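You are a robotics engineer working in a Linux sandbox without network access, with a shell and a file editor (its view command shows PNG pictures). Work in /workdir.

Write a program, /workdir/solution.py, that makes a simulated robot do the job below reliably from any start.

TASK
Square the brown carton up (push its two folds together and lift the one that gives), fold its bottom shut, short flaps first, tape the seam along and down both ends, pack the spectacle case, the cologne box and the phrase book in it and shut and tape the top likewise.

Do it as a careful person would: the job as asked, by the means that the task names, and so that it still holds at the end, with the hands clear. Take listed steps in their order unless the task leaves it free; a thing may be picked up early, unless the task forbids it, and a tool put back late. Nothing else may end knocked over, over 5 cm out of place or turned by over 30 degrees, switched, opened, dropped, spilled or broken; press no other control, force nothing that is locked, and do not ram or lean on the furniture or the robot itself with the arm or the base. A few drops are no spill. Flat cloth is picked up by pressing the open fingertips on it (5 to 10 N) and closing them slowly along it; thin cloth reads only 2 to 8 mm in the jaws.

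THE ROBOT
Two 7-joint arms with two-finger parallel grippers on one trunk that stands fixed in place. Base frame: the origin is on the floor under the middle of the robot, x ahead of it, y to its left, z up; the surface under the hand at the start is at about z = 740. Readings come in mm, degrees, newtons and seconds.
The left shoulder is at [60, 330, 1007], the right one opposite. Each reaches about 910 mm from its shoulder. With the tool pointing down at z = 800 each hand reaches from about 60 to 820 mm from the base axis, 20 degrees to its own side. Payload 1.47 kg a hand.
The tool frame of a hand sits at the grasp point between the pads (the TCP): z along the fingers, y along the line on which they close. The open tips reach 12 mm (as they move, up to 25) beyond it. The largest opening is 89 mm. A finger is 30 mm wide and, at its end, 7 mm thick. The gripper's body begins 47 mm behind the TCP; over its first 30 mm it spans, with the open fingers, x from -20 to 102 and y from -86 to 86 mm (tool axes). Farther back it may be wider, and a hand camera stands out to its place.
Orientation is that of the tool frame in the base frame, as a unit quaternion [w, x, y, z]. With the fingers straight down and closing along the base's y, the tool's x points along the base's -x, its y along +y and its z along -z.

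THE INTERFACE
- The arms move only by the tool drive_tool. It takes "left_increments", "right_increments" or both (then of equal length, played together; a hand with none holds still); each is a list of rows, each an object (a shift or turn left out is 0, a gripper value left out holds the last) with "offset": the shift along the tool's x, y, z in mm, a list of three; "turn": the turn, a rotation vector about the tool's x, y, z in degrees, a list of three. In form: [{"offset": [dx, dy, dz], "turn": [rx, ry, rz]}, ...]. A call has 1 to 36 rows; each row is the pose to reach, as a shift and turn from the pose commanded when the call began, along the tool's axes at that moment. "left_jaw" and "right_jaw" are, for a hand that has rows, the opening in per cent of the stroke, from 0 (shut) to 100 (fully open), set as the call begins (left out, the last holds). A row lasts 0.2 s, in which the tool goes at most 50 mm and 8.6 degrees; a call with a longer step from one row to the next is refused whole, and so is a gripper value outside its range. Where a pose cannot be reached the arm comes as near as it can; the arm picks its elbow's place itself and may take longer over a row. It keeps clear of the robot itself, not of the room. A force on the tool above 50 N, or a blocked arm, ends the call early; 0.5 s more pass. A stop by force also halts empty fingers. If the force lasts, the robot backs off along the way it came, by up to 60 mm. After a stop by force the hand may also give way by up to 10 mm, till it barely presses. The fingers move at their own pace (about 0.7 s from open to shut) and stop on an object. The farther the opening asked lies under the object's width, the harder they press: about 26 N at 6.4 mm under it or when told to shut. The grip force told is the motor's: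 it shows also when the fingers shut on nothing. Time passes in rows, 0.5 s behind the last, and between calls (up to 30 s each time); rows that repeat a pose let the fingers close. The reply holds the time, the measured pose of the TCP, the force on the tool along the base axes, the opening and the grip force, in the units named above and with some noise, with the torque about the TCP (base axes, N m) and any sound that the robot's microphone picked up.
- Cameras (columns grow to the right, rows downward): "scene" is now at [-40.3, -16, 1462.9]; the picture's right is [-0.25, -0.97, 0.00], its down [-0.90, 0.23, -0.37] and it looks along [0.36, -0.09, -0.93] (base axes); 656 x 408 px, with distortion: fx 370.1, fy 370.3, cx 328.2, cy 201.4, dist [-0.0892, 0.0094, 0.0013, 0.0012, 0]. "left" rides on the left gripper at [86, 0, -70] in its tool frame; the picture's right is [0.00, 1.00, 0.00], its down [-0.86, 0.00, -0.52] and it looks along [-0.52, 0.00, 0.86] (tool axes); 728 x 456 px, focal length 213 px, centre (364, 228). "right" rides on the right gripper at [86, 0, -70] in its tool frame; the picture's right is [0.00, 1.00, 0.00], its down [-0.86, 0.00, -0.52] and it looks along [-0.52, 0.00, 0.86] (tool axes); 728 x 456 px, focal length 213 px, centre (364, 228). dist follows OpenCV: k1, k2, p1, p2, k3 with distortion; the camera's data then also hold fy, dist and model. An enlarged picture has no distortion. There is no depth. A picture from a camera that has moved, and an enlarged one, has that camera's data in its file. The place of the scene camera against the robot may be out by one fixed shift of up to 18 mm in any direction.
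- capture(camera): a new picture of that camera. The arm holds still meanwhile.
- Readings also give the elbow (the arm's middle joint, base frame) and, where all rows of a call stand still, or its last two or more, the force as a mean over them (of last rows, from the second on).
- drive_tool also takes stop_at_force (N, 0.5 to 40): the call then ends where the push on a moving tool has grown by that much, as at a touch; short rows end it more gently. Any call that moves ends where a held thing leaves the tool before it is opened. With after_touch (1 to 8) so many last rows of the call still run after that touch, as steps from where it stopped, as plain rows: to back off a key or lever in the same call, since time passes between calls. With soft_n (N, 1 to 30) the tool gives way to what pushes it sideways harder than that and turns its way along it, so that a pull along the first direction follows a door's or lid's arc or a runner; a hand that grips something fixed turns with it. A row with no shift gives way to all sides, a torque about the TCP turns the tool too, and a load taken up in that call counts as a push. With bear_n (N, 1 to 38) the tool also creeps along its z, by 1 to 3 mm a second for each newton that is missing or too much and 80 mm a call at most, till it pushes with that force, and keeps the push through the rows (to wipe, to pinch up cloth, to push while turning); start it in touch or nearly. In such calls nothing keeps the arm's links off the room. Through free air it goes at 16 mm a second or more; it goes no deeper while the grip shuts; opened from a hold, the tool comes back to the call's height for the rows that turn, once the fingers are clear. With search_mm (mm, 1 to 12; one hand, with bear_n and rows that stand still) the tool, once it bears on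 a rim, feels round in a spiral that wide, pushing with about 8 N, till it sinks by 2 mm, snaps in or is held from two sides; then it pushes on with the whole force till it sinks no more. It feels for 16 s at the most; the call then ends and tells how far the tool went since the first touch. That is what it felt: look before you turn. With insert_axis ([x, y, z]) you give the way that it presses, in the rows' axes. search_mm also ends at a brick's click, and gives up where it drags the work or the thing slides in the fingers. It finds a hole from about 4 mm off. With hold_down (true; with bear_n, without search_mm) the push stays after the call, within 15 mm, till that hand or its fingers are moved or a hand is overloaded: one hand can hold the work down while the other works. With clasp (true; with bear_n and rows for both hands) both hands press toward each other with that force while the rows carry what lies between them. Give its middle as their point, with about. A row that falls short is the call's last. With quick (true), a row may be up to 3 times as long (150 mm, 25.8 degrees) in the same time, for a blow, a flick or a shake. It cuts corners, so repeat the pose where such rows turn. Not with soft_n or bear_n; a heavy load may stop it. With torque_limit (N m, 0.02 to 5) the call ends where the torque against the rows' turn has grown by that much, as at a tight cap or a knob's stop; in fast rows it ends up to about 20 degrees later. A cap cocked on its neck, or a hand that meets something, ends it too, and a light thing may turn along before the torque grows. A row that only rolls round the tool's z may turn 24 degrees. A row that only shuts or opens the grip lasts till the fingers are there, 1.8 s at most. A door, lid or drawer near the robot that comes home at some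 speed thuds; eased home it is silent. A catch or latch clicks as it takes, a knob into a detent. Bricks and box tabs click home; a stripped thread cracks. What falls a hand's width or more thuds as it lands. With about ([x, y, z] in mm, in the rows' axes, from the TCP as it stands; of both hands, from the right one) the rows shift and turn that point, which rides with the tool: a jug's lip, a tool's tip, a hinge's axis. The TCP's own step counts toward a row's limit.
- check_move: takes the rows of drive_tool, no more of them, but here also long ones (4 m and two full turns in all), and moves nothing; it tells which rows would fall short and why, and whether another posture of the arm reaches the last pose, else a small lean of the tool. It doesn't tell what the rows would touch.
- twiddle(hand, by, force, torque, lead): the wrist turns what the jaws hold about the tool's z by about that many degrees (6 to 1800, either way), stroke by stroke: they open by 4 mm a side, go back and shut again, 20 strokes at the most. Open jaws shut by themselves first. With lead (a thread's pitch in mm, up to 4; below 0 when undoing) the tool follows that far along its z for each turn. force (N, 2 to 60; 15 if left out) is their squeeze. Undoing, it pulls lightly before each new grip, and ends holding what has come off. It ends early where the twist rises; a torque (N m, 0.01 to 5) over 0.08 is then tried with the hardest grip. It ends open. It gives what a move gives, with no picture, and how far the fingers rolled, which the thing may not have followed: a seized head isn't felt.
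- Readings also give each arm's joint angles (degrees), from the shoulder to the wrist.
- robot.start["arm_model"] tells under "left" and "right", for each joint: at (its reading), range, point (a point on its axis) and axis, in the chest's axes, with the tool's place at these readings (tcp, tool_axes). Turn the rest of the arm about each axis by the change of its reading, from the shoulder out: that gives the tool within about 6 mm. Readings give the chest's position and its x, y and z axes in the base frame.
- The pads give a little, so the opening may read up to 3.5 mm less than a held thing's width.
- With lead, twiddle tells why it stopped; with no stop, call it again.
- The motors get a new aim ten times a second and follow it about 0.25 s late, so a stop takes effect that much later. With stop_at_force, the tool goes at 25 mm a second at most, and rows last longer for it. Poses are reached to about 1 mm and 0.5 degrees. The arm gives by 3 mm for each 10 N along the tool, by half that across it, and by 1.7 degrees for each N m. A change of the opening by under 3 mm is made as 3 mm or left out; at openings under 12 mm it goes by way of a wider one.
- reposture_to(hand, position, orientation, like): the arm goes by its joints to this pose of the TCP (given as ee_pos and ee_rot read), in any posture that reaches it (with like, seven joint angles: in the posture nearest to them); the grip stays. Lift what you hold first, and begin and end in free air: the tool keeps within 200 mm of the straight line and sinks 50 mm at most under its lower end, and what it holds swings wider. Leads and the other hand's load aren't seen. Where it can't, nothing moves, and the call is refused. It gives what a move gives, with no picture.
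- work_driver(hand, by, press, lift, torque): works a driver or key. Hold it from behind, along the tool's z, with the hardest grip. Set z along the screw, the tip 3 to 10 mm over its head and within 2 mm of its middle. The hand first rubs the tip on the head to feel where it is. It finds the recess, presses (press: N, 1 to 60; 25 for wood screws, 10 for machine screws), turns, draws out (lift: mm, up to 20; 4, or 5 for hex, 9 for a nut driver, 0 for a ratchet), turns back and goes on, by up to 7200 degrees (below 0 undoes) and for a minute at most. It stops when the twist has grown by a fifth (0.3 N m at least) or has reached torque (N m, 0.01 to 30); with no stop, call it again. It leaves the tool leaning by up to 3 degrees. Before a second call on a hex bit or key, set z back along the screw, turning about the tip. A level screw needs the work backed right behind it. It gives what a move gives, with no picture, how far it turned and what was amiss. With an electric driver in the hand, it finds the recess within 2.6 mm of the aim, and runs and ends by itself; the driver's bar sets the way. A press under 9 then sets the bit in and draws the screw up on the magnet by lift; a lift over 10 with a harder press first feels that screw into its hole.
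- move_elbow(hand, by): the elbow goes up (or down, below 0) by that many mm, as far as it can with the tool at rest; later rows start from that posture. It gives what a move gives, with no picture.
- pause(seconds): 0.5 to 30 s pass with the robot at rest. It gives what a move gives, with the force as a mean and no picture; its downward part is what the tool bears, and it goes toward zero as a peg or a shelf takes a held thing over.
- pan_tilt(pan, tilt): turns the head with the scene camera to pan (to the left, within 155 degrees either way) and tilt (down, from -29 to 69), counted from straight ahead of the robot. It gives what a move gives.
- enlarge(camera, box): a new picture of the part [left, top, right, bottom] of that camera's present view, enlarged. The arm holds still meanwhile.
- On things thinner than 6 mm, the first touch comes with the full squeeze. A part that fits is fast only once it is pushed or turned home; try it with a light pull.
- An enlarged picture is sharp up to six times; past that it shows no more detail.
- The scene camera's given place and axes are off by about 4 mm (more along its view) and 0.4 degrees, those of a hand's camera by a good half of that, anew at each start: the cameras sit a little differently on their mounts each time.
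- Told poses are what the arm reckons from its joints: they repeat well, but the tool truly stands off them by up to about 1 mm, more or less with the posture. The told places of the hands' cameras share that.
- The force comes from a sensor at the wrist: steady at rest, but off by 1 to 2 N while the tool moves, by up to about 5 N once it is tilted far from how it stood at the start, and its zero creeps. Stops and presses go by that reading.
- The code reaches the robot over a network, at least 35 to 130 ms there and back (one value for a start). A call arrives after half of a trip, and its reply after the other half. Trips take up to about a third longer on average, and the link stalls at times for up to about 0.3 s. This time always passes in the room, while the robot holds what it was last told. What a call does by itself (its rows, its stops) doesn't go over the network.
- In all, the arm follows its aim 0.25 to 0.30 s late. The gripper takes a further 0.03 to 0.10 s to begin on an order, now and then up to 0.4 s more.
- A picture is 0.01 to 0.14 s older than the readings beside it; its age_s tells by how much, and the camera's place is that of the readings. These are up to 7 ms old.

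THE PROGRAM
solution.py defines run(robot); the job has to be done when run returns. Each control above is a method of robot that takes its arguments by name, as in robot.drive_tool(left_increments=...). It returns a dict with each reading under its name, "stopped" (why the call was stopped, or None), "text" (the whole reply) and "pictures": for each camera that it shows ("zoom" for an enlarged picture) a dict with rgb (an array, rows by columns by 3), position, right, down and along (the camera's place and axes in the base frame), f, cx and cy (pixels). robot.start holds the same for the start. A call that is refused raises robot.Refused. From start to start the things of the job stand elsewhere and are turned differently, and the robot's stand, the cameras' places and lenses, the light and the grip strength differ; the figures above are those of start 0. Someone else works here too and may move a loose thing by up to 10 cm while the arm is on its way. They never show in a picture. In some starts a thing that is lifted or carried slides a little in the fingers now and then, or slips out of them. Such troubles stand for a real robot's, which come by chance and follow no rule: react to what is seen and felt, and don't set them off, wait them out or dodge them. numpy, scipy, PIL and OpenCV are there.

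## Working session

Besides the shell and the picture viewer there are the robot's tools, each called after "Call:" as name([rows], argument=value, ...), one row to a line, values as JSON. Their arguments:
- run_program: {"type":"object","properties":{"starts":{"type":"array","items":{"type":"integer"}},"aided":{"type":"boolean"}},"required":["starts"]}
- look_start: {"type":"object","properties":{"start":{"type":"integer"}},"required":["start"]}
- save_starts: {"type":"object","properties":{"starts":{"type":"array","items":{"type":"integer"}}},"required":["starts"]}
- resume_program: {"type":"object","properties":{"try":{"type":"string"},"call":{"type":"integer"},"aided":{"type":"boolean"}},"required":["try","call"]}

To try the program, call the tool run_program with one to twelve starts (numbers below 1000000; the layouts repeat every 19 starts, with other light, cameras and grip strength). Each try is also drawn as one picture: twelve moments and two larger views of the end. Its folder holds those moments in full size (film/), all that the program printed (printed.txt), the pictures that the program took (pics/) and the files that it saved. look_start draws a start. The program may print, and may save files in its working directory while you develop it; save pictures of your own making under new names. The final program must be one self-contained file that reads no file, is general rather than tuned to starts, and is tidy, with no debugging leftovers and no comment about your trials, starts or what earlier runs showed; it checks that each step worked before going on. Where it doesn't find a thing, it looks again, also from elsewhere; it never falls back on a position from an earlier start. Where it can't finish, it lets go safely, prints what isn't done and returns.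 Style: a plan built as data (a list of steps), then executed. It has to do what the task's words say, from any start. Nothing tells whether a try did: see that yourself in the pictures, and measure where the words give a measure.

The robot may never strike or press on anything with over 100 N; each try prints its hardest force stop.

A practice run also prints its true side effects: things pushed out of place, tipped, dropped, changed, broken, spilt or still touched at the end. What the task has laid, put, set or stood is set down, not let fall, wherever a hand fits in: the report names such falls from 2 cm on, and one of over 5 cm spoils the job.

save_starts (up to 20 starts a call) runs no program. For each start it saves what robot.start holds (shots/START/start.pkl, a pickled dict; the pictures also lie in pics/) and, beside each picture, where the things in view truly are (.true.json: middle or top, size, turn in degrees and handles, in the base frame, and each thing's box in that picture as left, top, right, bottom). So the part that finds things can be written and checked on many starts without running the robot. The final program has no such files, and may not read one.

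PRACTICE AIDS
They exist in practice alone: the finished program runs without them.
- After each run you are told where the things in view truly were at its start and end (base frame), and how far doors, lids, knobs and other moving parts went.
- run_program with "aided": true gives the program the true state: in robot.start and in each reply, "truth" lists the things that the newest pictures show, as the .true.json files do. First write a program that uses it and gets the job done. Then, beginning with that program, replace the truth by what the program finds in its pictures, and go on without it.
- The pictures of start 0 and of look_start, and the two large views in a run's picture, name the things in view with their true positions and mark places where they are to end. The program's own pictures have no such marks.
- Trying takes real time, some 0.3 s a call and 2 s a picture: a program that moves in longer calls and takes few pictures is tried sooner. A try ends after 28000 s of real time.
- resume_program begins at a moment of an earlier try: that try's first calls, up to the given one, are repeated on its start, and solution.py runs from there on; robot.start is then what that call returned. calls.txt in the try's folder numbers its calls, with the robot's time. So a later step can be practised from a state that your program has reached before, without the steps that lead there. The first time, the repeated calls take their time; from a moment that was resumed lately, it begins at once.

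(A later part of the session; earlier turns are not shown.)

```bash
cd /workdir; cat src/1_geom.py src/2_arms.py
```

```text
"""Squares up a flat carton, shuts and tapes its bottom, packs it, shuts and tapes its top.

Lengths are in mm, angles in degrees, forces in N. A thing's frame has its origin on the
table and z up; the carton's y runs along its seam to the robot's left.
"""
import math
import re
from contextlib import suppress
from dataclasses import dataclass
from functools import partial
from itertools import product
from typing import Callable, NamedTuple

import cv2
import numpy as np
from scipy.optimize import minimize
from scipy.spatial.transform import Rotation

X, Y, Z = np.eye(3)
SIDE = {'left': 1, 'right': -1}
OTHER = {'left': 'right', 'right': 'left'}
TABLE = 740.0


class Trouble(Exception):
    """A step did not work out."""


class Hindered(Trouble):
    """A move ended before its goal."""


def require(condition, complaint):
    if not condition:
        raise Trouble(complaint)


# ------------------------------------------------------------------ geometry

def vec(*values):
    return np.array(values, float)


def unit(v):
    return v / np.linalg.norm(v)


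def cos_sin(angle):
    return math.cos(math.radians(angle)), math.sin(math.radians(angle))


def turn(axis, angle):
    return Rotation.from_rotvec(axis * angle, degrees=True).as_matrix()


def turn_between(a, b):
    """Rotation vector from orientation a to b, in a's axes."""
    return Rotation.from_matrix(a.T @ b).as_rotvec(degrees=True)


def running_turns(start, orientations):
    """Rotation vectors from a start to one orientation after another; they run on past half a turn."""
    turns = [np.zeros(3)]
    for R in orientations:
        short = turn_between(start, R)
        long = short * (1 - 360 / max(np.linalg.norm(short), 1e-9))
        turns.append(min(short, long, key=lambda option: np.linalg.norm(option - turns[-1])))
    return turns[1:]


def axes(z, x):
    """Orientation with this z axis and its x axis as near to x as it can be."""
    z = unit(z)
    x = unit(x - z * (x @ z))
    return np.column_stack([x, np.cross(z, x), z])


def sweep(first, last, step):
    return np.linspace(first, last, max(2, math.ceil(abs(last - first) / step) + 1))


class Pose(NamedTuple):
    p: np.ndarray
    R: np.ndarray

    def __matmul__(self, other):
        return Pose(self.p + self.R @ other.p, self.R @ other.R)

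    def inverse(self):
        return Pose(-self.R.T @ self.p, self.R.T)

    def place(self, points):
        return self.p + points @ self.R.T

    def moved(self, offset):
        return Pose(self.p + offset, self.R)

    def at_height(self, z):
        return Pose(vec(self.p[0], self.p[1], z), self.R)

    def toward(self, other, part):
        rotation = Rotation.from_rotvec(part * turn_between(self.R, other.R), degrees=True)
        return Pose(self.p + part * (other.p - self.p), self.R @ rotation.as_matrix())

    def gap(self, other):
        """Distance and angle to another pose."""
        return np.linalg.norm(other.p - self.p), np.linalg.norm(turn_between(self.R, other.R))

    @property
    def yaw(self):
        return math.degrees(math.atan2(self.R[1, 0], self.R[0, 0]))


def turned(axis, angle):
    return Pose(np.zeros(3), turn(axis, angle))


STILL = turned(Z, 0)


def on_table(x, y, yaw=0.0):
    return Pose(vec(x, y, TABLE), turn(Z, yaw))


def block(x, y, z):
    """The corners of a box with these ranges."""
    return np.array(list(product(x, y, z)), float)


def clearance(points, pose, corners):
    """How far the points stay off the box that encloses these corners in a frame; below zero inside it."""
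    local = pose.inverse().place(points)
    return np.maximum(corners.min(0) - local, local - corners.max(0)).max(1).min()


def in_turn(*moves):
    """Equally long ways from moves made one after another; a hand with no part in a move waits."""
    ways = {hand: [] for hand in moves[0]}
    for move in moves:
        count = len(next(iter(move.values())))
        for hand, way in ways.items():
            way += move.get(hand) or [way[-1]] * count
    return ways


def fill_in(ways, step, twist):
    """Splits the legs of equally long lists of poses into rows that are played together."""
    rows = [[] for _ in ways]
    for i in range(1, len(ways[0])):
        gaps = [way[i - 1].gap(way[i]) for way in ways]
        count = max(1, math.ceil(max(max(d / step, a / twist) for d, a in gaps) - 1e-6))
        for row, way in zip(rows, ways):
            row += [way[i - 1].toward(way[i], (k + 1) / count) for k in range(count)]
    return rows


# ------------------------------------------------------------------ the arms

STROKE = 88.7
FINGER_HALF_WIDTH, FINGER_THICKNESS = 15.0, 7.0
WRIST_TO_TCP, EASY_REACH = 247.0, 625.0
TRAVEL_HEIGHT, MIDLINE, ELBOW_ROOM = TABLE + 390, -230.0, 220.0
MAST = np.linspace(vec(-90, 0, TABLE), vec(-60, 0, TABLE + 720), 12)
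CAMERA = vec(90, 0, -80)
# An arm is reckoned as a chain of points from the shoulder over the TCP to the camera.
ELBOW, WRIST, GRIPPER, TCP = 4, 10, 12, 15
LINK_POINTS = np.array([np.interp(np.arange(17), [0, ELBOW, WRIST, 11, TCP, 16], knot) for knot in np.eye(6)]).T


def tip_reach(opening):
    """How far the fingertips stand out beyond the TCP."""
    return float(np.interp(opening, [0, 20, 44.5, 55, 64, STROKE], [24.5, 25.2, 23.7, 22.3, 20.6, 12.3]))


def fingertips(point, R, opening, x=0.0, y=0.0):
    """Tool pose that has the spot (x, y) of the fingertips' plane at a point."""
    return Pose(point - R @ vec(x, y, tip_reach(opening)), R)


def hand_parts(opening):
    """Boxes round the gripper's body, its camera, its fingers and their knuckles."""
    half = opening / 2
    finger = [block((-17, 17), (half - 2, half + 14), (-22, tip_reach(opening) + 2)), block((-16, 16), (half, half + 45), (-55, -30))]
    return [block((-45, 31), (-56, 56), (-68, -46)), block((65, 110), (-20, 20), (-105, -60)),
            *[part * vec(1, side, 1) for side in (1, -1) for part in finger]]


def fault(margin, comfortable):
    """Nothing for a comfortable margin, one for no margin, and steeply more beyond."""
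    return np.maximum(1 - margin / comfortable, 0) ** 4


class Postures(NamedTuple):
    """Postures in which an arm can begin a way."""
    faults: np.ndarray
    joints: np.ndarray
    links: np.ndarray    # by posture, moment and point of the chain


class Arm:
    """Kinematics of one arm, to choose a posture that lasts through a whole way."""

    def __init__(self, start, hand):
        model, chest = start['arm_model'][hand], np.array(start['chest axes'])
        self.side = SIDE[hand]
        self.at, self.limits = np.array(model['at']), np.array(model['range'])
        self.points = start['chest position'] + np.array(model['point']) @ chest
        self.axes = np.array([unit(a) for a in np.array(model['axis']) @ chest])
        self.tool = Pose(start['chest position'] + np.array(model['tcp']) @ chest,
                         (np.array(model['tool_axes']) @ chest).T)
        self.seeds = np.random.default_rng(0).uniform(
            [-120, -50, -120, 70, -90, -20, -160], [120, 50, 120, 160, 90, 110, 160], (120, 7))

    def in_reach(self, pose):
        """The pose, drawn toward the shoulder as far as the arm's length asks."""
        out = pose.place(-WRIST_TO_TCP * Z) - self.points[1]
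        reach = EASY_REACH + 50 * np.linalg.norm(np.cross(unit(out), pose.R[:, 2])) ** 2
        excess = np.linalg.norm(out[:2]) - math.sqrt(max(reach ** 2 - out[2] ** 2, 0))
        return pose.moved(-max(excess, 0) * unit(out * (X + Y)))

    def forward(self, joints):
        """TCP, tool axes, joint points and joint axes for rows of joint angles."""
        R, t = np.tile(np.eye(3), (len(joints), 1, 1)), np.zeros((len(joints), 3))
        points, directions = [], []
        for point, axis, angle in zip(self.points, self.axes, np.radians(joints - self.at).T):
            points.append(R @ point + t)
            directions.append(R @ axis)
            R = R @ Rotation.from_rotvec(angle[:, None] * axis).as_matrix()
            t = points[-1] - R @ point
        return R @ self.tool.p + t, R @ self.tool.R, np.stack(points, 1), np.stack(directions, 1)

    def solve(self, joints, pose, rounds):
        """Least joint motion toward a pose; also gives what is still missing."""
        for _ in range(rounds):
            p, R, points, directions = self.forward(joints)
            error = np.hstack([pose.p - p, 300 * Rotation.from_matrix(pose.R @ R.swapaxes(1, 2)).as_rotvec()])
            jacobian = np.concatenate([np.cross(directions, p[:, None] - points), 300 * directions], 2)
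            gram = jacobian.swapaxes(1, 2) @ jacobian + 100 * np.eye(6)
            change = np.degrees(jacobian @ np.linalg.solve(gram, error[..., None]))[..., 0]
            change *= np.minimum(1, 20 / (np.abs(change).max(1, keepdims=True) + 1e-9))
            joints = np.clip(joints + change, *self.limits.T)
        return joints, np.linalg.norm(error, axis=1)

    def skeleton(self, joints):
        """The chain of points for rows of joint angles."""
        p, R, points, _ = self.forward(joints)
        knots = np.stack([*points.swapaxes(0, 1)[1:6:2], p - WRIST_TO_TCP * R[:, :, 2], p, p + R @ CAMERA], 1)
        return np.einsum('ij,njk->nik', LINK_POINTS, knots)

    @staticmethod
    def crowding(links, room):
        """How badly the links come near the furniture, the arm's own column and the mast."""
        arm = links[:, :, ELBOW:GRIPPER + 2]
        beside_column = links[:, :, WRIST] - links[:, :, 0]
        beside_column[..., 2] = np.maximum(beside_column[..., 2], 0)
        return (fault((arm[..., 2] - 50 - np.maximum(room.height(arm, 62), TABLE + 60)).min((1, 2)), 60)
                + fault(np.linalg.norm(beside_column, axis=2).min(1) - 140, 60)
                + fault(np.linalg.norm(arm[..., None, :] - MAST, axis=4).min((1, 2, 3)) - 95, 60))

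    def postures(self, rows, present, room, settled):
        """Plays the rows from many postures, or from the present one alone, and keeps the best."""
        first = present[None]
        if not settled:
            first, missing = self.solve(np.vstack([first, self.seeds]), rows[0], 40)
            first = first[missing <= max(2, missing.min())]
        joints, links, to_limit, short = first, [], [], []
        for pose in rows:
            joints, missing = self.solve(joints, pose, 4)
            links.append(self.skeleton(joints))
            to_limit.append(np.minimum(joints - self.limits[:, 0], self.limits[:, 1] - joints).min(1))
            short.append(missing)
        links = np.stack(links, 1)
        faults = (fault(np.min(to_limit, 0) - 4, 30) + np.max(short, 0) / 2 + self.crowding(links, room)
                  + (first[:, 2] / 200) ** 2 + np.abs(first - present).sum(1) / 2000)
        best = np.argsort(faults)[:30]
        return Postures(faults[best], first[best], links[best].astype(np.float32))


class Grip(NamedTuple):
    tool: Pose       # in the thing's frame
    hover: Pose      # from where the hand's camera looks for the thing
    width: float     # of the thing between the pads
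    wide: float      # the opening on the way down
    tight: float     # the opening that is asked for to hold it
    firm: bool = True    # whether the thing keeps its pose between the pads

    def either_way(self, centre=np.zeros(3)):
        """This grip, and the same with the camera on the other side."""
        half_turn = Pose(2 * centre * (X + Y), turn(Z, 180))
        return self, self._replace(tool=half_turn @ self.tool, hover=half_turn @ self.hover)


@dataclass
class Load:
    hand: str
    name: str
    grip: Grip
    opening: float
    first_seen: Pose = None    # the thing in the tool's frame, before it was lifted
    slid: Pose = STILL         # what the tool has to make up for since then


class Hands:
    """Moves both hands through poses given in the base frame."""

    def __init__(self, robot):
        self.robot, self.reply = robot, robot.start
        self.arms = {hand: Arm(robot.start, hand) for hand in SIDE}
        self.aim = {hand: self.pose(hand) for hand in SIDE}
        self.zero = {hand: np.zeros(3) for hand in SIDE}
        self.load = None

    def call(self, name, **arguments):
        try:
            reply = getattr(self.robot, name)(**arguments)
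        except self.robot.Refused as refusal:
            raise Trouble(f'{name} was refused: {refusal}') from refusal
        if 'left_ee_pos' in reply:
            self.reply = reply
        return reply

    def pose(self, hand):
        w, x, y, z = self.reply[hand + '_ee_rot']
        return Pose(np.array(self.reply[hand + '_ee_pos']), Rotation.from_quat([x, y, z, w]).as_matrix())

    def joints(self, hand):
        return np.array(self.reply[hand + '_joint angles'])

    def opening(self, hand):
        return self.reply[hand + '_width']

    def force(self, hand):
        return np.array(self.reply[hand + '_contact_force']) - self.zero[hand]

    def wait(self, seconds):
        self.call('pause', seconds=seconds)

    def tare(self, *hands):
        self.wait(0.5)
        for hand in hands:
            self.zero[hand] = self.zero[hand] + self.force(hand)

    def increments(self, rows):
        return {hand + '_increments': [{'offset': (self.aim[hand].inverse() @ pose).p.tolist(), 'turn': rotation.tolist()}
                                       for pose, rotation in zip(poses, running_turns(self.aim[hand].R, [pose.R for pose in poses]))]
                for hand, poses in rows.items()}

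    def play(self, rows, openings=None, **options):
        """Plays equally long lists of poses; tells whether a touch ended them."""
        count = len(next(iter(rows.values())))
        jaws = {hand + '_jaw': min(100.0, 100 * width / STROKE) for hand, width in (openings or {}).items()}
        for first in range(0, count, 36):
            increments = self.increments({hand: poses[first:first + 36] for hand, poses in rows.items()})
            reply = self.call('drive_tool', **increments, **(jaws if first == 0 else {}), **options)
            stop = reply['stopped'] or ('a pose is out of reach' if 'out of reach' in reply['text'] else None)
            wanted = {hand: rows.get(hand, [self.aim[hand]] * count) for hand in SIDE}
            self.aim = {hand: self.pose(hand) if stop else wanted[hand][:first + 36][-1] for hand in SIDE}
            self.check_load()
            if stop and 'changed' in stop:
                return True
            if stop:
                # Open fingers that come off the flaps are reported like a lost load.
                where = re.search(r'stopped in row (\d+) .*the held thing left', reply['text'])
                if not where:
                    raise Hindered(stop)
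                row = min(first + int(where[1]), count) - 1
                return self.move({hand: poses[row:] for hand, poses in wanted.items()}, 45, 8, **options)
        return False

    def grip(self, hand, name, grip):
        self.set_jaws({hand: grip.tight})
        self.load = Load(hand, name, grip, self.opening(hand))

    def let_go(self, opening):
        hand, self.load = self.load.hand, None
        self.set_jaws({hand: opening})

    def holds(self, hand):
        return self.load is not None and self.load.hand == hand

    def slid(self, hand):
        return self.load.slid if self.holds(hand) else STILL

    def check_load(self):
        load = self.load
        if load and self.opening(load.hand) < load.opening - 3.5:
            self.load = None
            raise Trouble(f'the {load.name} slipped out of the fingers')

    def ease_off(self):
        """Gives way to whatever the hands bear on."""
        for _ in range(4):
            pushes = {hand: self.force(hand) for hand in SIDE if np.linalg.norm(self.force(hand)) > 9}
            if pushes:
                self.shift({hand: 8 * unit(push) for hand, push in pushes.items()}, 4)

    def move(self, ways, step=35, twist=7, openings=None, **options):
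        """Takes each hand through its pose or list of poses."""
        ways = {hand: [self.aim[hand]] + ([way] if isinstance(way, Pose) else list(way))
                for hand, way in ways.items()}
        return self.play(dict(zip(ways, fill_in(list(ways.values()), step, twist))), openings, **options)

    def feel_way(self, ways, step=15):
        """Moves slowly where nothing should be met."""
        require(not self.move(ways, step, stop_at_force=10), 'something is in the way')

    def shift(self, offsets, step=35, **options):
        return self.move({hand: self.aim[hand].moved(offset) for hand, offset in offsets.items()}, step, **options)

    def set_jaws(self, openings):
        self.play({hand: [self.aim[hand]] for hand in openings}, openings)

    def press(self, directions, newtons, stiffness, reach=25):
        """Feeds each hand along its direction till it pushes with that force."""
        fed = dict.fromkeys(directions, 0.0)
        for _ in range(14):
            lack = {hand: newtons + self.force(hand) @ way for hand, way in directions.items()}
            if max(map(abs, lack.values())) < 0.7 + 0.1 * newtons:
                return
            feed = {hand: float(np.clip(lack[hand] / stiffness, -6, 6)) for hand in directions}
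            fed = {hand: fed[hand] + feed[hand] for hand in directions}
            require(max(fed.values()) < reach, 'nothing pushes back where the carton should be')
            self.play({hand: [self.aim[hand].moved(feed[hand] * way * part) for part in (0.5, 1, 1, 1)]
                       for hand, way in directions.items()})
        raise Trouble('the push does not settle')

    def aloft(self, hand, pose):
        """The pose at a height where neither the hand nor its load can swing into anything, and that on its own side."""
        over = pose.at_height(TRAVEL_HEIGHT + (80 if self.holds(hand) else 0))
        intrusion = max(0, ELBOW_ROOM - SIDE[hand] * (pose.p[1] - MIDLINE))
        return [self.arms[hand].in_reach(over.moved(aside * SIDE[hand] * Y)) for aside in (0, intrusion)]

    def withdraw(self, **options):
        """Takes both hands straight up and then apart; where the arms hinder each other, a little apart first."""
        for sidestep in (0, 40, 80):
            first = {hand: self.aim[hand].moved(sidestep * vec(0, side, 0.3)) for hand, side in SIDE.items()}
            ways = {hand: [pose] + self.aloft(hand, pose) for hand, pose in first.items()}
            ways = {hand: way for hand, way in ways.items() if self.aim[hand].gap(way[-1])[0] > 2}
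            with suppress(Hindered):
                if not (ways and self.move(ways, 45, **options)):
                    return
            self.ease_off()
        raise Trouble('the hands cannot be withdrawn')

    def back_out(self):
        """Withdraws by feel, as it is not known what the hands are near."""
        self.ease_off()
        self.withdraw(stop_at_force=15)

    def rows_from_aloft(self, ways):
        ways = {hand: self.aloft(hand, way[0])[::-1] + way for hand, way in ways.items()}
        return {hand: way[:1] + rows for (hand, way), rows in zip(ways.items(), fill_in(list(ways.values()), 60, 15))}

    def fault_of(self, hand, way, room):
        """How badly a way suits an arm that has the room to itself."""
        return self.arms[hand].postures(self.rows_from_aloft({hand: way})[hand], self.joints(hand), room, False).faults[0]

    def rank_postures(self, hand, rows, room, settled):
        """An arm's postures for rows that are played beside the other arm's, and their faults."""
        own, other = (self.arms[side].postures(rows.get(side, [self.aim[side]]), self.joints(side), room, fixed)
                      for side, fixed in ((hand, False), (OTHER[hand], OTHER[hand] in settled)))
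        faults = own.faults.copy()
        for i, links in enumerate(own.links):
            gaps = np.linalg.norm(links[:, 2:, None] - other.links[:, :, None, 2:], axis=4)
            gaps[:, :, GRIPPER - 1:, GRIPPER - 1:] = np.inf
            faults[i] += np.min(fault(gaps.min((1, 2, 3)) - 95, 70) + other.faults - other.faults.min())
        return own.joints, faults

    def reposture(self, hand, pose, joints):
        """Tells whether the arm got to the pose, if not in that posture then in its present one."""
        x, y, z, w = Rotation.from_matrix(pose.R).as_quat().tolist()
        try:
            reply = self.call('reposture_to', hand=hand, position=pose.p.tolist(), orientation=[w, x, y, z],
                              like=joints.tolist())
        except Trouble:
            if self.falling_short({hand: [pose]}):
                return False
            self.move({hand: pose}, 45)
            return True
        self.aim[hand] = self.pose(hand) if reply['stopped'] else pose
        self.check_load()
        require(not reply['stopped'], reply['stopped'])
        return True

    def falling_short(self, rows):
        """The hands that could not play their rows to the end."""
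        picks = np.unique(np.linspace(0, len(next(iter(rows.values()))) - 1, 36).round().astype(int))
        verdict = self.call('check_move', **self.increments({hand: [rows[hand][i] for i in picks] for hand in rows}))['text']
        return [hand for hand in rows if f'{hand} hand would fall short' in verdict]

    def begin(self, ways, room):
        """Brings hands high over the first poses of their ways, in postures that last all along."""
        self.withdraw()
        rows, tried = self.rows_from_aloft(ways), {hand: [] for hand in ways}
        unfit = list(ways)
        for _ in range(5):
            for hand in unfit.copy():
                joints, faults = self.rank_postures(hand, rows, room, SIDE.keys() - set(unfit))
                faults += sum(0.5 * (np.abs(joints - earlier).max(1) < 25) for earlier in tried[hand])
                tried[hand].append(joints[faults.argmin()])
                if self.reposture(hand, rows[hand][0], tried[hand][-1]):
                    unfit.remove(hand)
            unfit = unfit or self.falling_short(rows)
            if not unfit:
                self.move({hand: self.aloft(hand, way[0])[0] for hand, way in ways.items()}, 45)
                return
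        raise Trouble(f'the {unfit[0]} arm has no posture for it')

    def outlines(self):
        """Convex bodies that enclose both arms."""
        bodies = []
        for hand, arm in self.arms.items():
            bodies += [self.pose(hand).place(part) for part in hand_parts(self.opening(hand))]
            bodies += [point + 52 * block(*[(-1, 1)] * 3) for point in arm.skeleton(self.joints(hand)[None])[0, :TCP - 1]]
        return bodies
```

```bash
cd /workdir; cat src/3_shapes.py src/4_eyes.py
```

```text
# ------------------------------------------------------------------ the things

HALF_LENGTH, HALF_WIDTH, HALF_BOARD = 107.0, 72.0, 1.75
SHORT_HINGE, SHORT_FLAP, LONG_HINGE, LONG_FLAP = 44.0, 66.0, 48.0, 70.0
LONG_PANEL, SHORT_PANEL = 210.0, 140.0
# Height of the walls' middle in each attitude, and of the floor inside.
LYING, BOTTOM_UP, TOP_UP, FLOOR = 73.0, 119.0, 50.0, 8.0
ROLLER = 12.0
GUN, OVERTURNED = 'tape gun', 'overturned tape gun'


class Item(NamedTuple):
    colour: str
    size: tuple      # length, width, height
    coloured: float  # how far its colour reaches down its sides
    depth: float     # how far the fingertips reach down its sides
    seat: tuple      # its place along the carton and its height there
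    hand_at: float   # the hand's place along the carton, where its camera clears the flaps


ITEMS = {
    'spectacle case': Item('red', (150, 54, 34), 30, 13, (0, FLOOR), 22),
    'cologne box': Item('blue', (100, 56, 36), 34, 24, (48, FLOOR + 34), 30),
    'phrase book': Item('green', (84, 58, 26), 2, 19, (-53, FLOOR + 34), -34),
}


def carton_faces(roll, corner=87.0, bottom=(90, 90), top=(0, 0)):
    """Walls and flaps, rolled from bottom up; a pair gives how far the short and the long flaps are folded."""
    c, s = cos_sin(corner)
    long = (LONG_PANEL / 2 + 3.7 * s) * Y
    short = (SHORT_PANEL / 2 + 3.7 * s) * vec(s, -c, 0)
    faces = []
    for side in (1, -1):
        for kind, (middle, half, hinge, flap) in enumerate([(long, short, SHORT_HINGE, SHORT_FLAP),
                                                            (short, long, LONG_HINGE, LONG_FLAP)]):
            edge = side * middle + np.outer([1, -1], half)
            inward = -side * unit(middle - half * (middle @ half) / (half @ half))
            faces.append([edge + hinge * Z, edge - hinge * Z])
            for up, angles in ((Z, bottom), (-Z, top)):
                c, s = cos_sin(angles[kind])
                root = edge + np.outer([-4, 4], unit(half)) + (hinge + HALF_BOARD * abs(s)) * up
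                faces.append([root, root + (flap + HALF_BOARD * s) * (c * up + s * inward)])
    faces = np.reshape(faces, (-1, 4, 3)) @ turn(Y, roll).T
    return faces + (4 * cos_sin(corner)[0] ** 2 - faces[..., 2].min()) * Z


def gun_disc(radius, heights):
    return np.array([vec(-105.3 + radius * c, 60.3 + radius * s, z)
                     for c, s in map(cos_sin, range(0, 360, 15)) for z in heights])


# The gun's frame lies under its roller, x pointing away from the handle.
GUN_HUB, GUN_HANDLE = gun_disc(36.7, [54]), block((-294, -164), (23.8, 43.8), (15, 44))
GUN_OUTLINE = [np.vstack([gun_disc(54, [0, 56]), block((-14, 14), (-14, 28), (0, 58))]), GUN_HANDLE]
# Overturned, its side plate hides all that is red but the handle's end and a sliver of the hub.
GUN_ON_BACK = Pose(68 * Z, turn(Y, -4) @ turn(X, 180))
GUN_UNCOVERED = [np.minimum(GUN_HANDLE, (-181, 99, 99)), np.array([p for p in gun_disc(36.7, [4]) if p[1] > 76])]


class Shape(NamedTuple):
    colour: str
    parts: Callable        # its convex parts, given how far its springy crease is off the usual angle
    yaws: range = range(-30, 31, 15)


def item_shape(item):
    length, width, height = item.size
    box = block((-length / 2, length / 2), (-width / 2, width / 2), (height - item.coloured, height))
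    return Shape(item.colour, lambda bend: [box], range(0, 180, 30))


SHAPES = {
    'flat': Shape('card', lambda bend: carton_faces(-90, 2, (0, 0))),
    'tube': Shape('card', lambda bend: carton_faces(-90, 74 + bend, (0, 0))),
    'upended': Shape('card', lambda bend: carton_faces(0, bottom=(0, 0))),
    'bottom folded': Shape('card', lambda bend: carton_faces(0, bottom=(95, 52 + bend))),
    'bottom taped': Shape('card', lambda bend: carton_faces(0)),
    'on its side': Shape('card', lambda bend: carton_faces(90)),
    'open': Shape('card', lambda bend: carton_faces(180)),
    'flared': Shape('card', lambda bend: carton_faces(180, top=(0, bend - 43))),
    'top folded': Shape('card', lambda bend: carton_faces(180, top=(88, 52 + bend))),
    'top taped': Shape('card', lambda bend: carton_faces(180, top=(90, 90))),
    GUN: Shape('red', lambda bend: [GUN_HUB, GUN_HANDLE], range(0, 360, 20)),
    OVERTURNED: Shape('red', lambda bend: [GUN_ON_BACK.place(part) for part in GUN_UNCOVERED], range(0, 360, 20)),
    **{name: item_shape(item) for name, item in ITEMS.items()},
}


def outline(name, pose=STILL):
    """The convex parts of a whole thing."""
    if name == OVERTURNED:
        return outline(GUN, pose @ GUN_ON_BACK)
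    return [pose.place(part) for part in (GUN_OUTLINE if name == GUN else SHAPES[name].parts(0))]


def rim(name):
    """Points all round a thing, a little above the table."""
    edges = [np.linspace(part, np.roll(part, shift, 0), 5) for part in outline(name) for shift in (2, 4)]
    return np.vstack([edge.reshape(-1, 3) for edge in edges]) * (X + Y) + 10 * Z


class Room(NamedTuple):
    """The table's edges, and the foot and left end of what leans behind the things; a shelf may stand at the left."""
    front: float
    left: float
    back: float
    back_left: float

    def height(self, points, margin):
        """The height of the furniture under points that are to keep a margin from the shelf."""
        x, y = points[..., 0], points[..., 1]
        behind = np.clip(1.7 * (x - self.back) * (y < self.back_left + margin), 0, 275)
        return TABLE + np.where((x > self.front + 395 - margin) & (y > self.left + 25 - margin), 340, behind)



# ------------------------------------------------------------------ seeing

# Colours as log(R / G) and log(G / B), counted from the table's; glossy things look paler under a sheen.
COLOURS = {'grey': [(0, 0)], 'card': [(0.24, 0.38)], 'tape': [(0.5, 0.85)], 'red': [(0.8, 0.02), (0.45, -0.04)],
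           'blue': [(-0.33, -0.42), (-0.15, -0.21)], 'green': [(-0.38, 0.3), (-0.22, 0.16)]}
HEAD_POSES = [(-22, 56), (-22, 68), (0, 54), (-45, 54)]
ROUGH_FIT, GOOD_FIT, CLOSE_FIT = 0.3, 0.24, 0.14


class View:
    """A picture, free of distortion, with each pixel's distance from the known colours."""

    def __init__(self, picture, hidden):
        rgb, f = np.asarray(picture['rgb'], np.uint8), picture['f']
        self.camera = Pose(np.array(picture['position']), np.column_stack([picture[k] for k in ('right', 'down', 'along')]))
        self.f, self.centre = f, vec(picture['cx'], picture['cy'])
        if picture.get('dist') is not None:
            self.f = 0.92 * f
            given, ideal = (np.array([[fx, 0, self.centre[0]], [0, fy, self.centre[1]], Z])
                            for fx, fy in ((f, picture.get('fy', f)), (self.f, self.f)))
            rgb = cv2.undistort(rgb, given, np.array(picture['dist'], float), None, ideal)
        rgb = cv2.GaussianBlur(rgb.astype(np.float32), (0, 0), 0.7)
        self.light = rgb.max(2)
        self.trust = np.clip((self.light - 16) / 16, 0, 1)
        self.trust[self.mask([body for body in hidden if self.depth(body).min() > 15]) > 0] = 0
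        tint = -np.diff(np.log(rgb + 4), axis=2)
        bright = tint[self.light * self.trust > 50]
        if len(bright) > 500:
            plain = np.linalg.norm(bright - np.percentile(bright, 25, 0), axis=1) < 0.15
            tint -= np.median(bright[plain] if plain.any() else bright, 0)
        self.distance = {name: np.min([cv2.magnitude(tint[..., 0] - a, tint[..., 1] - b) for a, b in shades], 0)
                         for name, shades in COLOURS.items()}

    def depth(self, points):
        return (points - self.camera.p) @ self.camera.R[:, 2]

    def project(self, points):
        local = (points - self.camera.p) @ self.camera.R
        return self.centre + self.f * local[..., :2] / np.maximum(local[..., 2:], 10)

    def on_level(self, pixels, z):
        rays = np.column_stack([(pixels - self.centre) / self.f, np.ones(len(pixels))]) @ self.camera.R.T
        return self.camera.p + rays * (z - self.camera.p[2]) / np.minimum(rays[:, 2:], -1e-3)

    def sample(self, image, points):
        """Values of an image at a grid of points in the base frame; nothing where they are out of view."""
        return cv2.remap(image, self.project(points).astype(np.float32), None, cv2.INTER_LINEAR)

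    def mask(self, bodies):
        mask = np.zeros(self.light.shape, np.uint8)
        for body in bodies:
            cv2.fillConvexPoly(mask, cv2.convexHull(np.int32(16 * self.project(body))), 1, shift=4)
        return mask

    def evidence(self, colour):
        """1 where a pixel has the colour, -1 where it has another, 0 where it says nothing."""
        other = np.min([distance for name, distance in self.distance.items() if name != colour], 0)
        evidence = np.clip((other - self.distance[colour]) / 0.2, -1, 1) * self.trust
        if colour == 'card':
            # Tape and packed things lie within the carton's outline.
            evidence[(evidence < 0) & (other < self.distance['grey'])] = 0
        return evidence


class Sighting(NamedTuple):
    pose: Pose
    bend: float
    misfit: float    # the share of the shape and its surroundings that looks otherwise


class Overlay:
    """Lays a shape over the patches of its colour. A state is four numbers, the last one a small deviation."""

    def __init__(self, name, views, pose_of):
        self.shape, self.views, self.pose_of = SHAPES[name], views, pose_of
        self.sharp = [view.evidence(self.shape.colour) for view in views]
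        self.soft = [cv2.GaussianBlur(evidence, (0, 0), 2) for evidence in self.sharp]

    def masks(self, state):
        pose = self.pose_of(*state)
        bodies = [pose.place(part) for part in self.shape.parts(np.clip(state[3], -25, 25))]
        return [view.mask(bodies) for view in self.views]

    def cost(self, state):
        return 0.02 * state[3] ** 2 - sum(cv2.mean(evidence, mask)[0] * cv2.countNonZero(mask)
                                          for evidence, mask in zip(self.soft, self.masks(state)))

    def settle(self, state, *sizes):
        for size in sizes:
            simplex = np.vstack([state, state + size * np.diag([1, 1, 0.6, 1])])
            state = minimize(self.cost, state, method='Nelder-Mead',
                             options={'initial_simplex': simplex, 'xatol': size / 25, 'fatol': np.inf, 'maxfev': 250}).x
        return state

    def misfit(self, state):
        agrees = differs = area = 0
        for evidence, mask in zip(self.sharp, self.masks(state)):
            core, near, far = (operation(mask, np.ones((size, size), np.uint8)) > 0
                               for operation, size in ((cv2.erode, 3), (cv2.dilate, 5), (cv2.dilate, 15)))
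            agrees += np.maximum(evidence[core], 0).sum()
            differs += np.maximum(-evidence[core], 0).sum() + np.maximum(evidence[far & ~near], 0).sum()
            area += core.sum()
        return 1.0 if agrees < max(100, 0.2 * area) else (differs + 0.02 * area) / (agrees + differs)

    def sighting(self, state):
        return Sighting(self.pose_of(*state), state[3], self.misfit(state))


def find(name, views, guess, reach):
    """The best match for a thing that stands as the guess does, within reach of it."""
    shape = SHAPES[name]
    middle = np.mean([part.mean(0) for part in shape.parts(0)][:None if shape.colour == 'card' else 1], 0)
    expected = guess.place(middle)

    def pose_of(x, y, yaw, _):
        return Pose(vec(x, y, guess.p[2]), turn(Z, yaw)) @ Pose(-middle * (X + Y), np.eye(3))

    def seeds(places):
        return [min((vec(*place[:2], guess.yaw + yaw, 0) for yaw in shape.yaws), key=overlay.cost) for place in places]

    overlay = Overlay(name, views, pose_of)
    starts = sorted(seeds(expected + block((0, -60, 60), (0, -60, 60), [0])), key=overlay.cost)[:3]
    for view, evidence in zip(views, overlay.soft):
        _, _, stats, centres = cv2.connectedComponentsWithStats(np.uint8(evidence > 0.3))
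        largest = [i for i in 1 + np.argsort(-stats[1:, cv2.CC_STAT_AREA])[:6] if stats[i, cv2.CC_STAT_AREA] > 60]
        starts += seeds(p for p in view.on_level(centres[largest], expected[2]) if np.linalg.norm(p - expected) < reach)
    states = [state for state in (overlay.settle(start, 16) for start in starts)
              if np.linalg.norm(state[:2] - expected[:2]) < reach]
    if not states:
        return Sighting(guess, 0.0, 1.0)
    state = min(states, key=overlay.misfit)
    if name not in (GUN, OVERTURNED):
        state[2] = guess.yaw + (state[2] - guess.yaw + 90) % 180 - 90
    return overlay.sighting(overlay.settle(state, 6, 2))


def find_in_hand(name, view, tool, grip):
    """The best match for a thing that was gripped so, and may have slid between the pads."""
    overlay = Overlay(name, [view], lambda x, z, angle, y: tool @ Pose(vec(x, y, z), turn(Y, angle)) @ grip.inverse())
    return overlay.sighting(min((overlay.settle(vec(0, 0, angle, 0), 8, 4, 1.5) for angle in (-20, 0, 20)), key=overlay.cost))


def find_room(view, flat, things):
    """The table's front and left edges, and the foot of whatever stands behind the things."""
    bodies = [part for name, pose in {**things, 'flat': flat}.items() for part in outline(name, pose)]
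    rightmost, leftmost = np.percentile(np.vstack(bodies)[:, 1], (0, 100))
    bare = np.uint8(view.trust > 0) & ~cv2.dilate(view.mask(bodies), np.ones((9, 9), np.uint8))

    def grid(xs, ys):
        return np.stack(np.broadcast_arrays(xs[:, None], ys, TABLE), 2)

    def edge(places, points):
        """Going outward, the first steep fall in brightness."""
        light = np.ma.array(view.sample(view.light, points), mask=view.sample(bare, points) == 0)
        fall = np.ma.median(light[:-2] - light[2:], 1).filled(0)
        return places[1 + np.argmax(fall >= 0.6 * fall.max())]

    xs = np.arange(flat.p[0], 120, -3)
    front = edge(xs, grid(xs, np.arange(rightmost, leftmost, 10)))
    ys = leftmost - 30 + np.arange(0, 300, 3)
    left = edge(ys, grid(front + np.arange(20, 330, 10), ys).swapaxes(0, 1))
    beyond = grid(np.arange(flat.p[0] + 190, 1000, 3), np.arange(-650, left - 30, 3))
    printed = cv2.erode(view.sample(bare & (view.evidence('card') > 0.5), beyond), np.ones((3, 3), np.uint8))
    if not printed.any():
        return Room(front, left, flat.p[0] + 120, left)
    return Room(front, left, beyond[printed > 0][:, 0].min() - 70, beyond[printed > 0][:, 1].max() + 28)


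def shows_tape(view, carton, points):
    """Whether each of these points of the carton has more of the tape's tint than the card on both sides of it."""
    across = carton.place(points[:, None] + np.outer([-12, -6, 6, 12, -52, -42, 42, 52], X))
    tint = view.sample(view.distance['card'] - view.distance['tape'], across)
    return np.all(np.median(tint[:, :4], 1) - np.median(tint[:, 4:], 1) > 0.25)


def area_inside(view, carton, colour):
    """Square millimetres of a colour that show through the mouth of the open carton."""
    mouth = carton.place(block((-HALF_WIDTH, HALF_WIDTH), (-HALF_LENGTH, HALF_LENGTH), [TOP_UP + SHORT_HINGE]))
    if view.depth(mouth).min() < 15:
        return 0.0
    return np.sum(view.evidence(colour)[view.mask([mouth]) > 0] > 0.5) * (view.depth(carton.p + TOP_UP * Z) / view.f) ** 2


class Eyes:
    def __init__(self, hands):
        self.hands = hands

    def view(self, camera, hidden=()):
        return View(self.hands.call('capture', camera=camera)['pictures'][camera], [*self.hands.outlines(), *hidden])

    def look(self, cameras):
        """Views in which the arms and their load say nothing."""
        load = self.hands.load
        held = outline(load.name, self.hands.pose(load.hand) @ (load.grip.tool @ load.slid).inverse()) if load else []
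        return [self.view(camera, held) for camera in cameras]

    def load_in_hand(self):
        """The load's pose in the tool's frame, or None."""
        load = self.hands.load
        if not load.grip.firm:
            return None
        tool = self.hands.pose(load.hand)
        sighting = find_in_hand(load.name, self.view(load.hand), tool, load.grip.tool)
        return tool.inverse() @ sighting.pose if sighting.misfit < ROUGH_FIT else None

    def watch_load(self):
        """Notes how far the load has slid, and gives that as a distance and an angle."""
        load, seen = self.hands.load, self.load_in_hand()
        if seen:
            load.slid = load.first_seen @ seen.inverse()
        return STILL.gap(load.slid)
```

```bash
cd /workdir; cat src/5_poses.py
```

```text
# ------------------------------------------------------------------ hand poses in the carton's frame

DOWN = axes(-Z, X)
FOLD_OPENING, CLASP_OPENING = 44.5, 44.5


def from_end(hand, elevation):
    """Pointing at the carton from the hand's own end, the camera on top."""
    c, s = cos_sin(elevation)
    return axes(-(c * SIDE[hand] * Y + s * Z), Z)


def leaning(hand, lean):
    """Pointing down and a little inward, the camera on the outside."""
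    return turn(X, -SIDE[hand] * lean) @ axes(-Z, SIDE[hand] * Y)


ASLANT = turn(Z, 46) @ from_end('left', 32)


def on_folds(hand, long_slope, short_slope, gap=0.0):
    """Fingers' edges on a fold of the flat carton, whose lower panels rise at these slopes."""
    side, panel, slope, other = ((1, LONG_PANEL, long_slope, short_slope) if hand == 'left' else
                                 (-1, SHORT_PANEL, short_slope, long_slope))
    c, s = cos_sin(slope)
    bulge = 2.4 * cos_sin((long_slope + short_slope) / 2)[1] + gap
    fold = vec(0, (SHORT_PANEL - LONG_PANEL) / 2 + side * (panel * c + bulge), 4 + panel * s)
    R = leaning(hand, max(0, other - 60))
    return fingertips(fold + min(11, fold[2] - 2) * R[:, 2], R, FOLD_OPENING, -FINGER_HALF_WIDTH)


def on_end_wall(hand, height, roll, gap=0.0):
    """Fingertips on an end wall, rolled about the carton's long axis."""
    rolled = turn(Y, roll)
    point = height * Z + rolled @ vec(0, SIDE[hand] * (HALF_LENGTH + HALF_BOARD + gap), 20)
    return fingertips(point, rolled @ from_end(hand, 50), CLASP_OPENING, FINGER_HALF_WIDTH)


def on_flap(hinge, way, angle, radius, R, opening=0.0):
    """A fingertip behind a flap that is tilted by an angle toward a way."""
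    c, s = cos_sin(angle)
    normal = s * Z - c * way
    thickness = FINGER_THICKNESS / 2 if opening else FINGER_THICKNESS
    stand_off = HALF_BOARD + FINGER_HALF_WIDTH * abs(normal @ R[:, 0]) + thickness * abs(normal @ R[:, 1])
    return fingertips(hinge + radius * (c * Z + s * way) + stand_off * normal, R, opening)


def on_short_bottom_flap(hand, angle):
    way = -SIDE[hand] * Y
    return on_flap((BOTTOM_UP + SHORT_HINGE) * Z - HALF_LENGTH * way, way, angle, 45, leaning(hand, 17))


def on_long_bottom_flap(hand, angle):
    """The left hand folds the near flap, the right the far one."""
    way = SIDE[hand] * X
    return on_flap(vec(0, -5 * SIDE[hand], BOTTOM_UP + LONG_HINGE) - HALF_WIDTH * way, way, angle, 52, leaning(hand, 35))


def on_short_top_flap(hand, angle):
    """The right hand is open, so that its second finger comes down on the left flap."""
    hinge = vec(0, SIDE[hand] * HALF_LENGTH, TOP_UP + SHORT_HINGE)
    if hand == 'left':
        return on_flap(hinge - 15 * X, -Y, angle, 42, from_end(hand, 35))
    spread = (STROKE + FINGER_THICKNESS) / 2
    radius = np.interp(angle, [55, 78], [45, HALF_LENGTH - spread])
    return on_flap(hinge + 33 * X, Y, angle, radius, DOWN, STROKE).moved(spread * Y)


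def on_long_top_flap(hand, angle):
    """As at the bottom; while it still leans outward, the flap is pushed by its edge."""
    R, along = (turn(Z, 45) @ leaning(hand, 40), 20) if hand == 'left' else (from_end(hand, 45), -30)
    way = SIDE[hand] * X
    pose = on_flap(vec(0, along, TOP_UP + LONG_HINGE) - HALF_WIDTH * way, way, max(angle, 0), 52, R)
    c, s = cos_sin(min(angle, 0))
    return pose.moved(LONG_FLAP * (s * way + (c - 1) * Z))


def inside_long_flap(hand, angle):
    way = -SIDE[hand] * X
    return on_flap(vec(0, 12 * SIDE[hand], TOP_UP + LONG_HINGE) + HALF_WIDTH * way, way, angle, 55, from_end(hand, 55))


def astride_seam(top, along):
    return fingertips(vec(0, along, top), ASLANT, STROKE, -FINGER_HALF_WIDTH)


def facing_end(hand, top):
    """The camera sees an end wall and the top."""
    return fingertips(vec(0, 200 * SIDE[hand], top + 110), leaning(hand, 32), STROKE)


def grips_for(item):
    """The grips on an item, and the tool's pose when the item is on its seat in the carton."""
    _, width, height = item.size
    camera = -math.copysign(1, item.hand_at)
    tool = fingertips(vec(camera * (item.hand_at - item.seat[0]), 0, height - item.depth), DOWN, width)
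    return (Grip(tool, tool.moved(vec(-45, 0, 110)), width, width + 18, width - 7).either_way(),
            Pose(vec(0, *item.seat), turn(Z, 90 * camera)) @ tool)


ROLLER_IN_GUN = Pose(28.5 * Z, np.eye(3))
GRIP_IN_GUN = Pose(vec(-197, 33.8, 31.5), axes(X - Z, X + Z))
TAPING_GRIP = Grip(GRIP_IN_GUN, GRIP_IN_GUN.moved(130 * Z), 22, 62, 0)
GRIP_AT_ROLLER = ROLLER_IN_GUN.inverse() @ GRIP_IN_GUN
# The roller's place along the carton when it touches an end wall, and how far down that wall it goes.
AT_WALL, TAIL = HALF_LENGTH + HALF_BOARD + ROLLER, 44.0


def tail_grips(name):
    """Grips on the handle's very end, about which the gun swings down when it is lifted."""
    tail = vec(-272, 33.8 if name == GUN else -33.8, 3)
    tool = fingertips(tail, DOWN, 20)
    return Grip(tool, tool.moved(150 * Z), 22, 50, 0, firm=False).either_way(tail)


def laying_out(slope, upright):
    """Holding the tail of the gun, which stands aslant on its nose; upright is the tool's orientation once it lies."""
    tail = Pose(ROLLER * X, turn(Y, slope)).place(vec(-284, 33.8, 24))
    return fingertips(tail, turn(Y, -min(60, 1.2 * slope)) @ upright, 20)


def by_the_far_side(first, last):
    """A way between two upright tool poses on which the camera swings round where the wrist has its range."""
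    return [first, Pose((first.p + last.p) / 2, turn(Z, (first.yaw + last.yaw) / 2) @ DOWN), last]


def carrying_gun(along, height):
    """The gun half way between lying and taping."""
    return Pose(vec(130, along, height), turn(Y, 45)) @ GRIP_AT_ROLLER


def taping(along, height, lean, push=np.zeros(3)):
    """Tool pose that has the roller at a place over the seam, and bears on it with a push."""
    c, s = cos_sin(lean)
    tool = Pose(vec(0, along, height), axes(X, s * Y - c * Z)) @ GRIP_AT_ROLLER
    lever = (vec(0, along, height) - tool.p) / 1000
    give = 0.2 * push + 1000 * np.cross(math.radians(1.7) * np.cross(lever, push), lever)
    return tool.moved(give)
```

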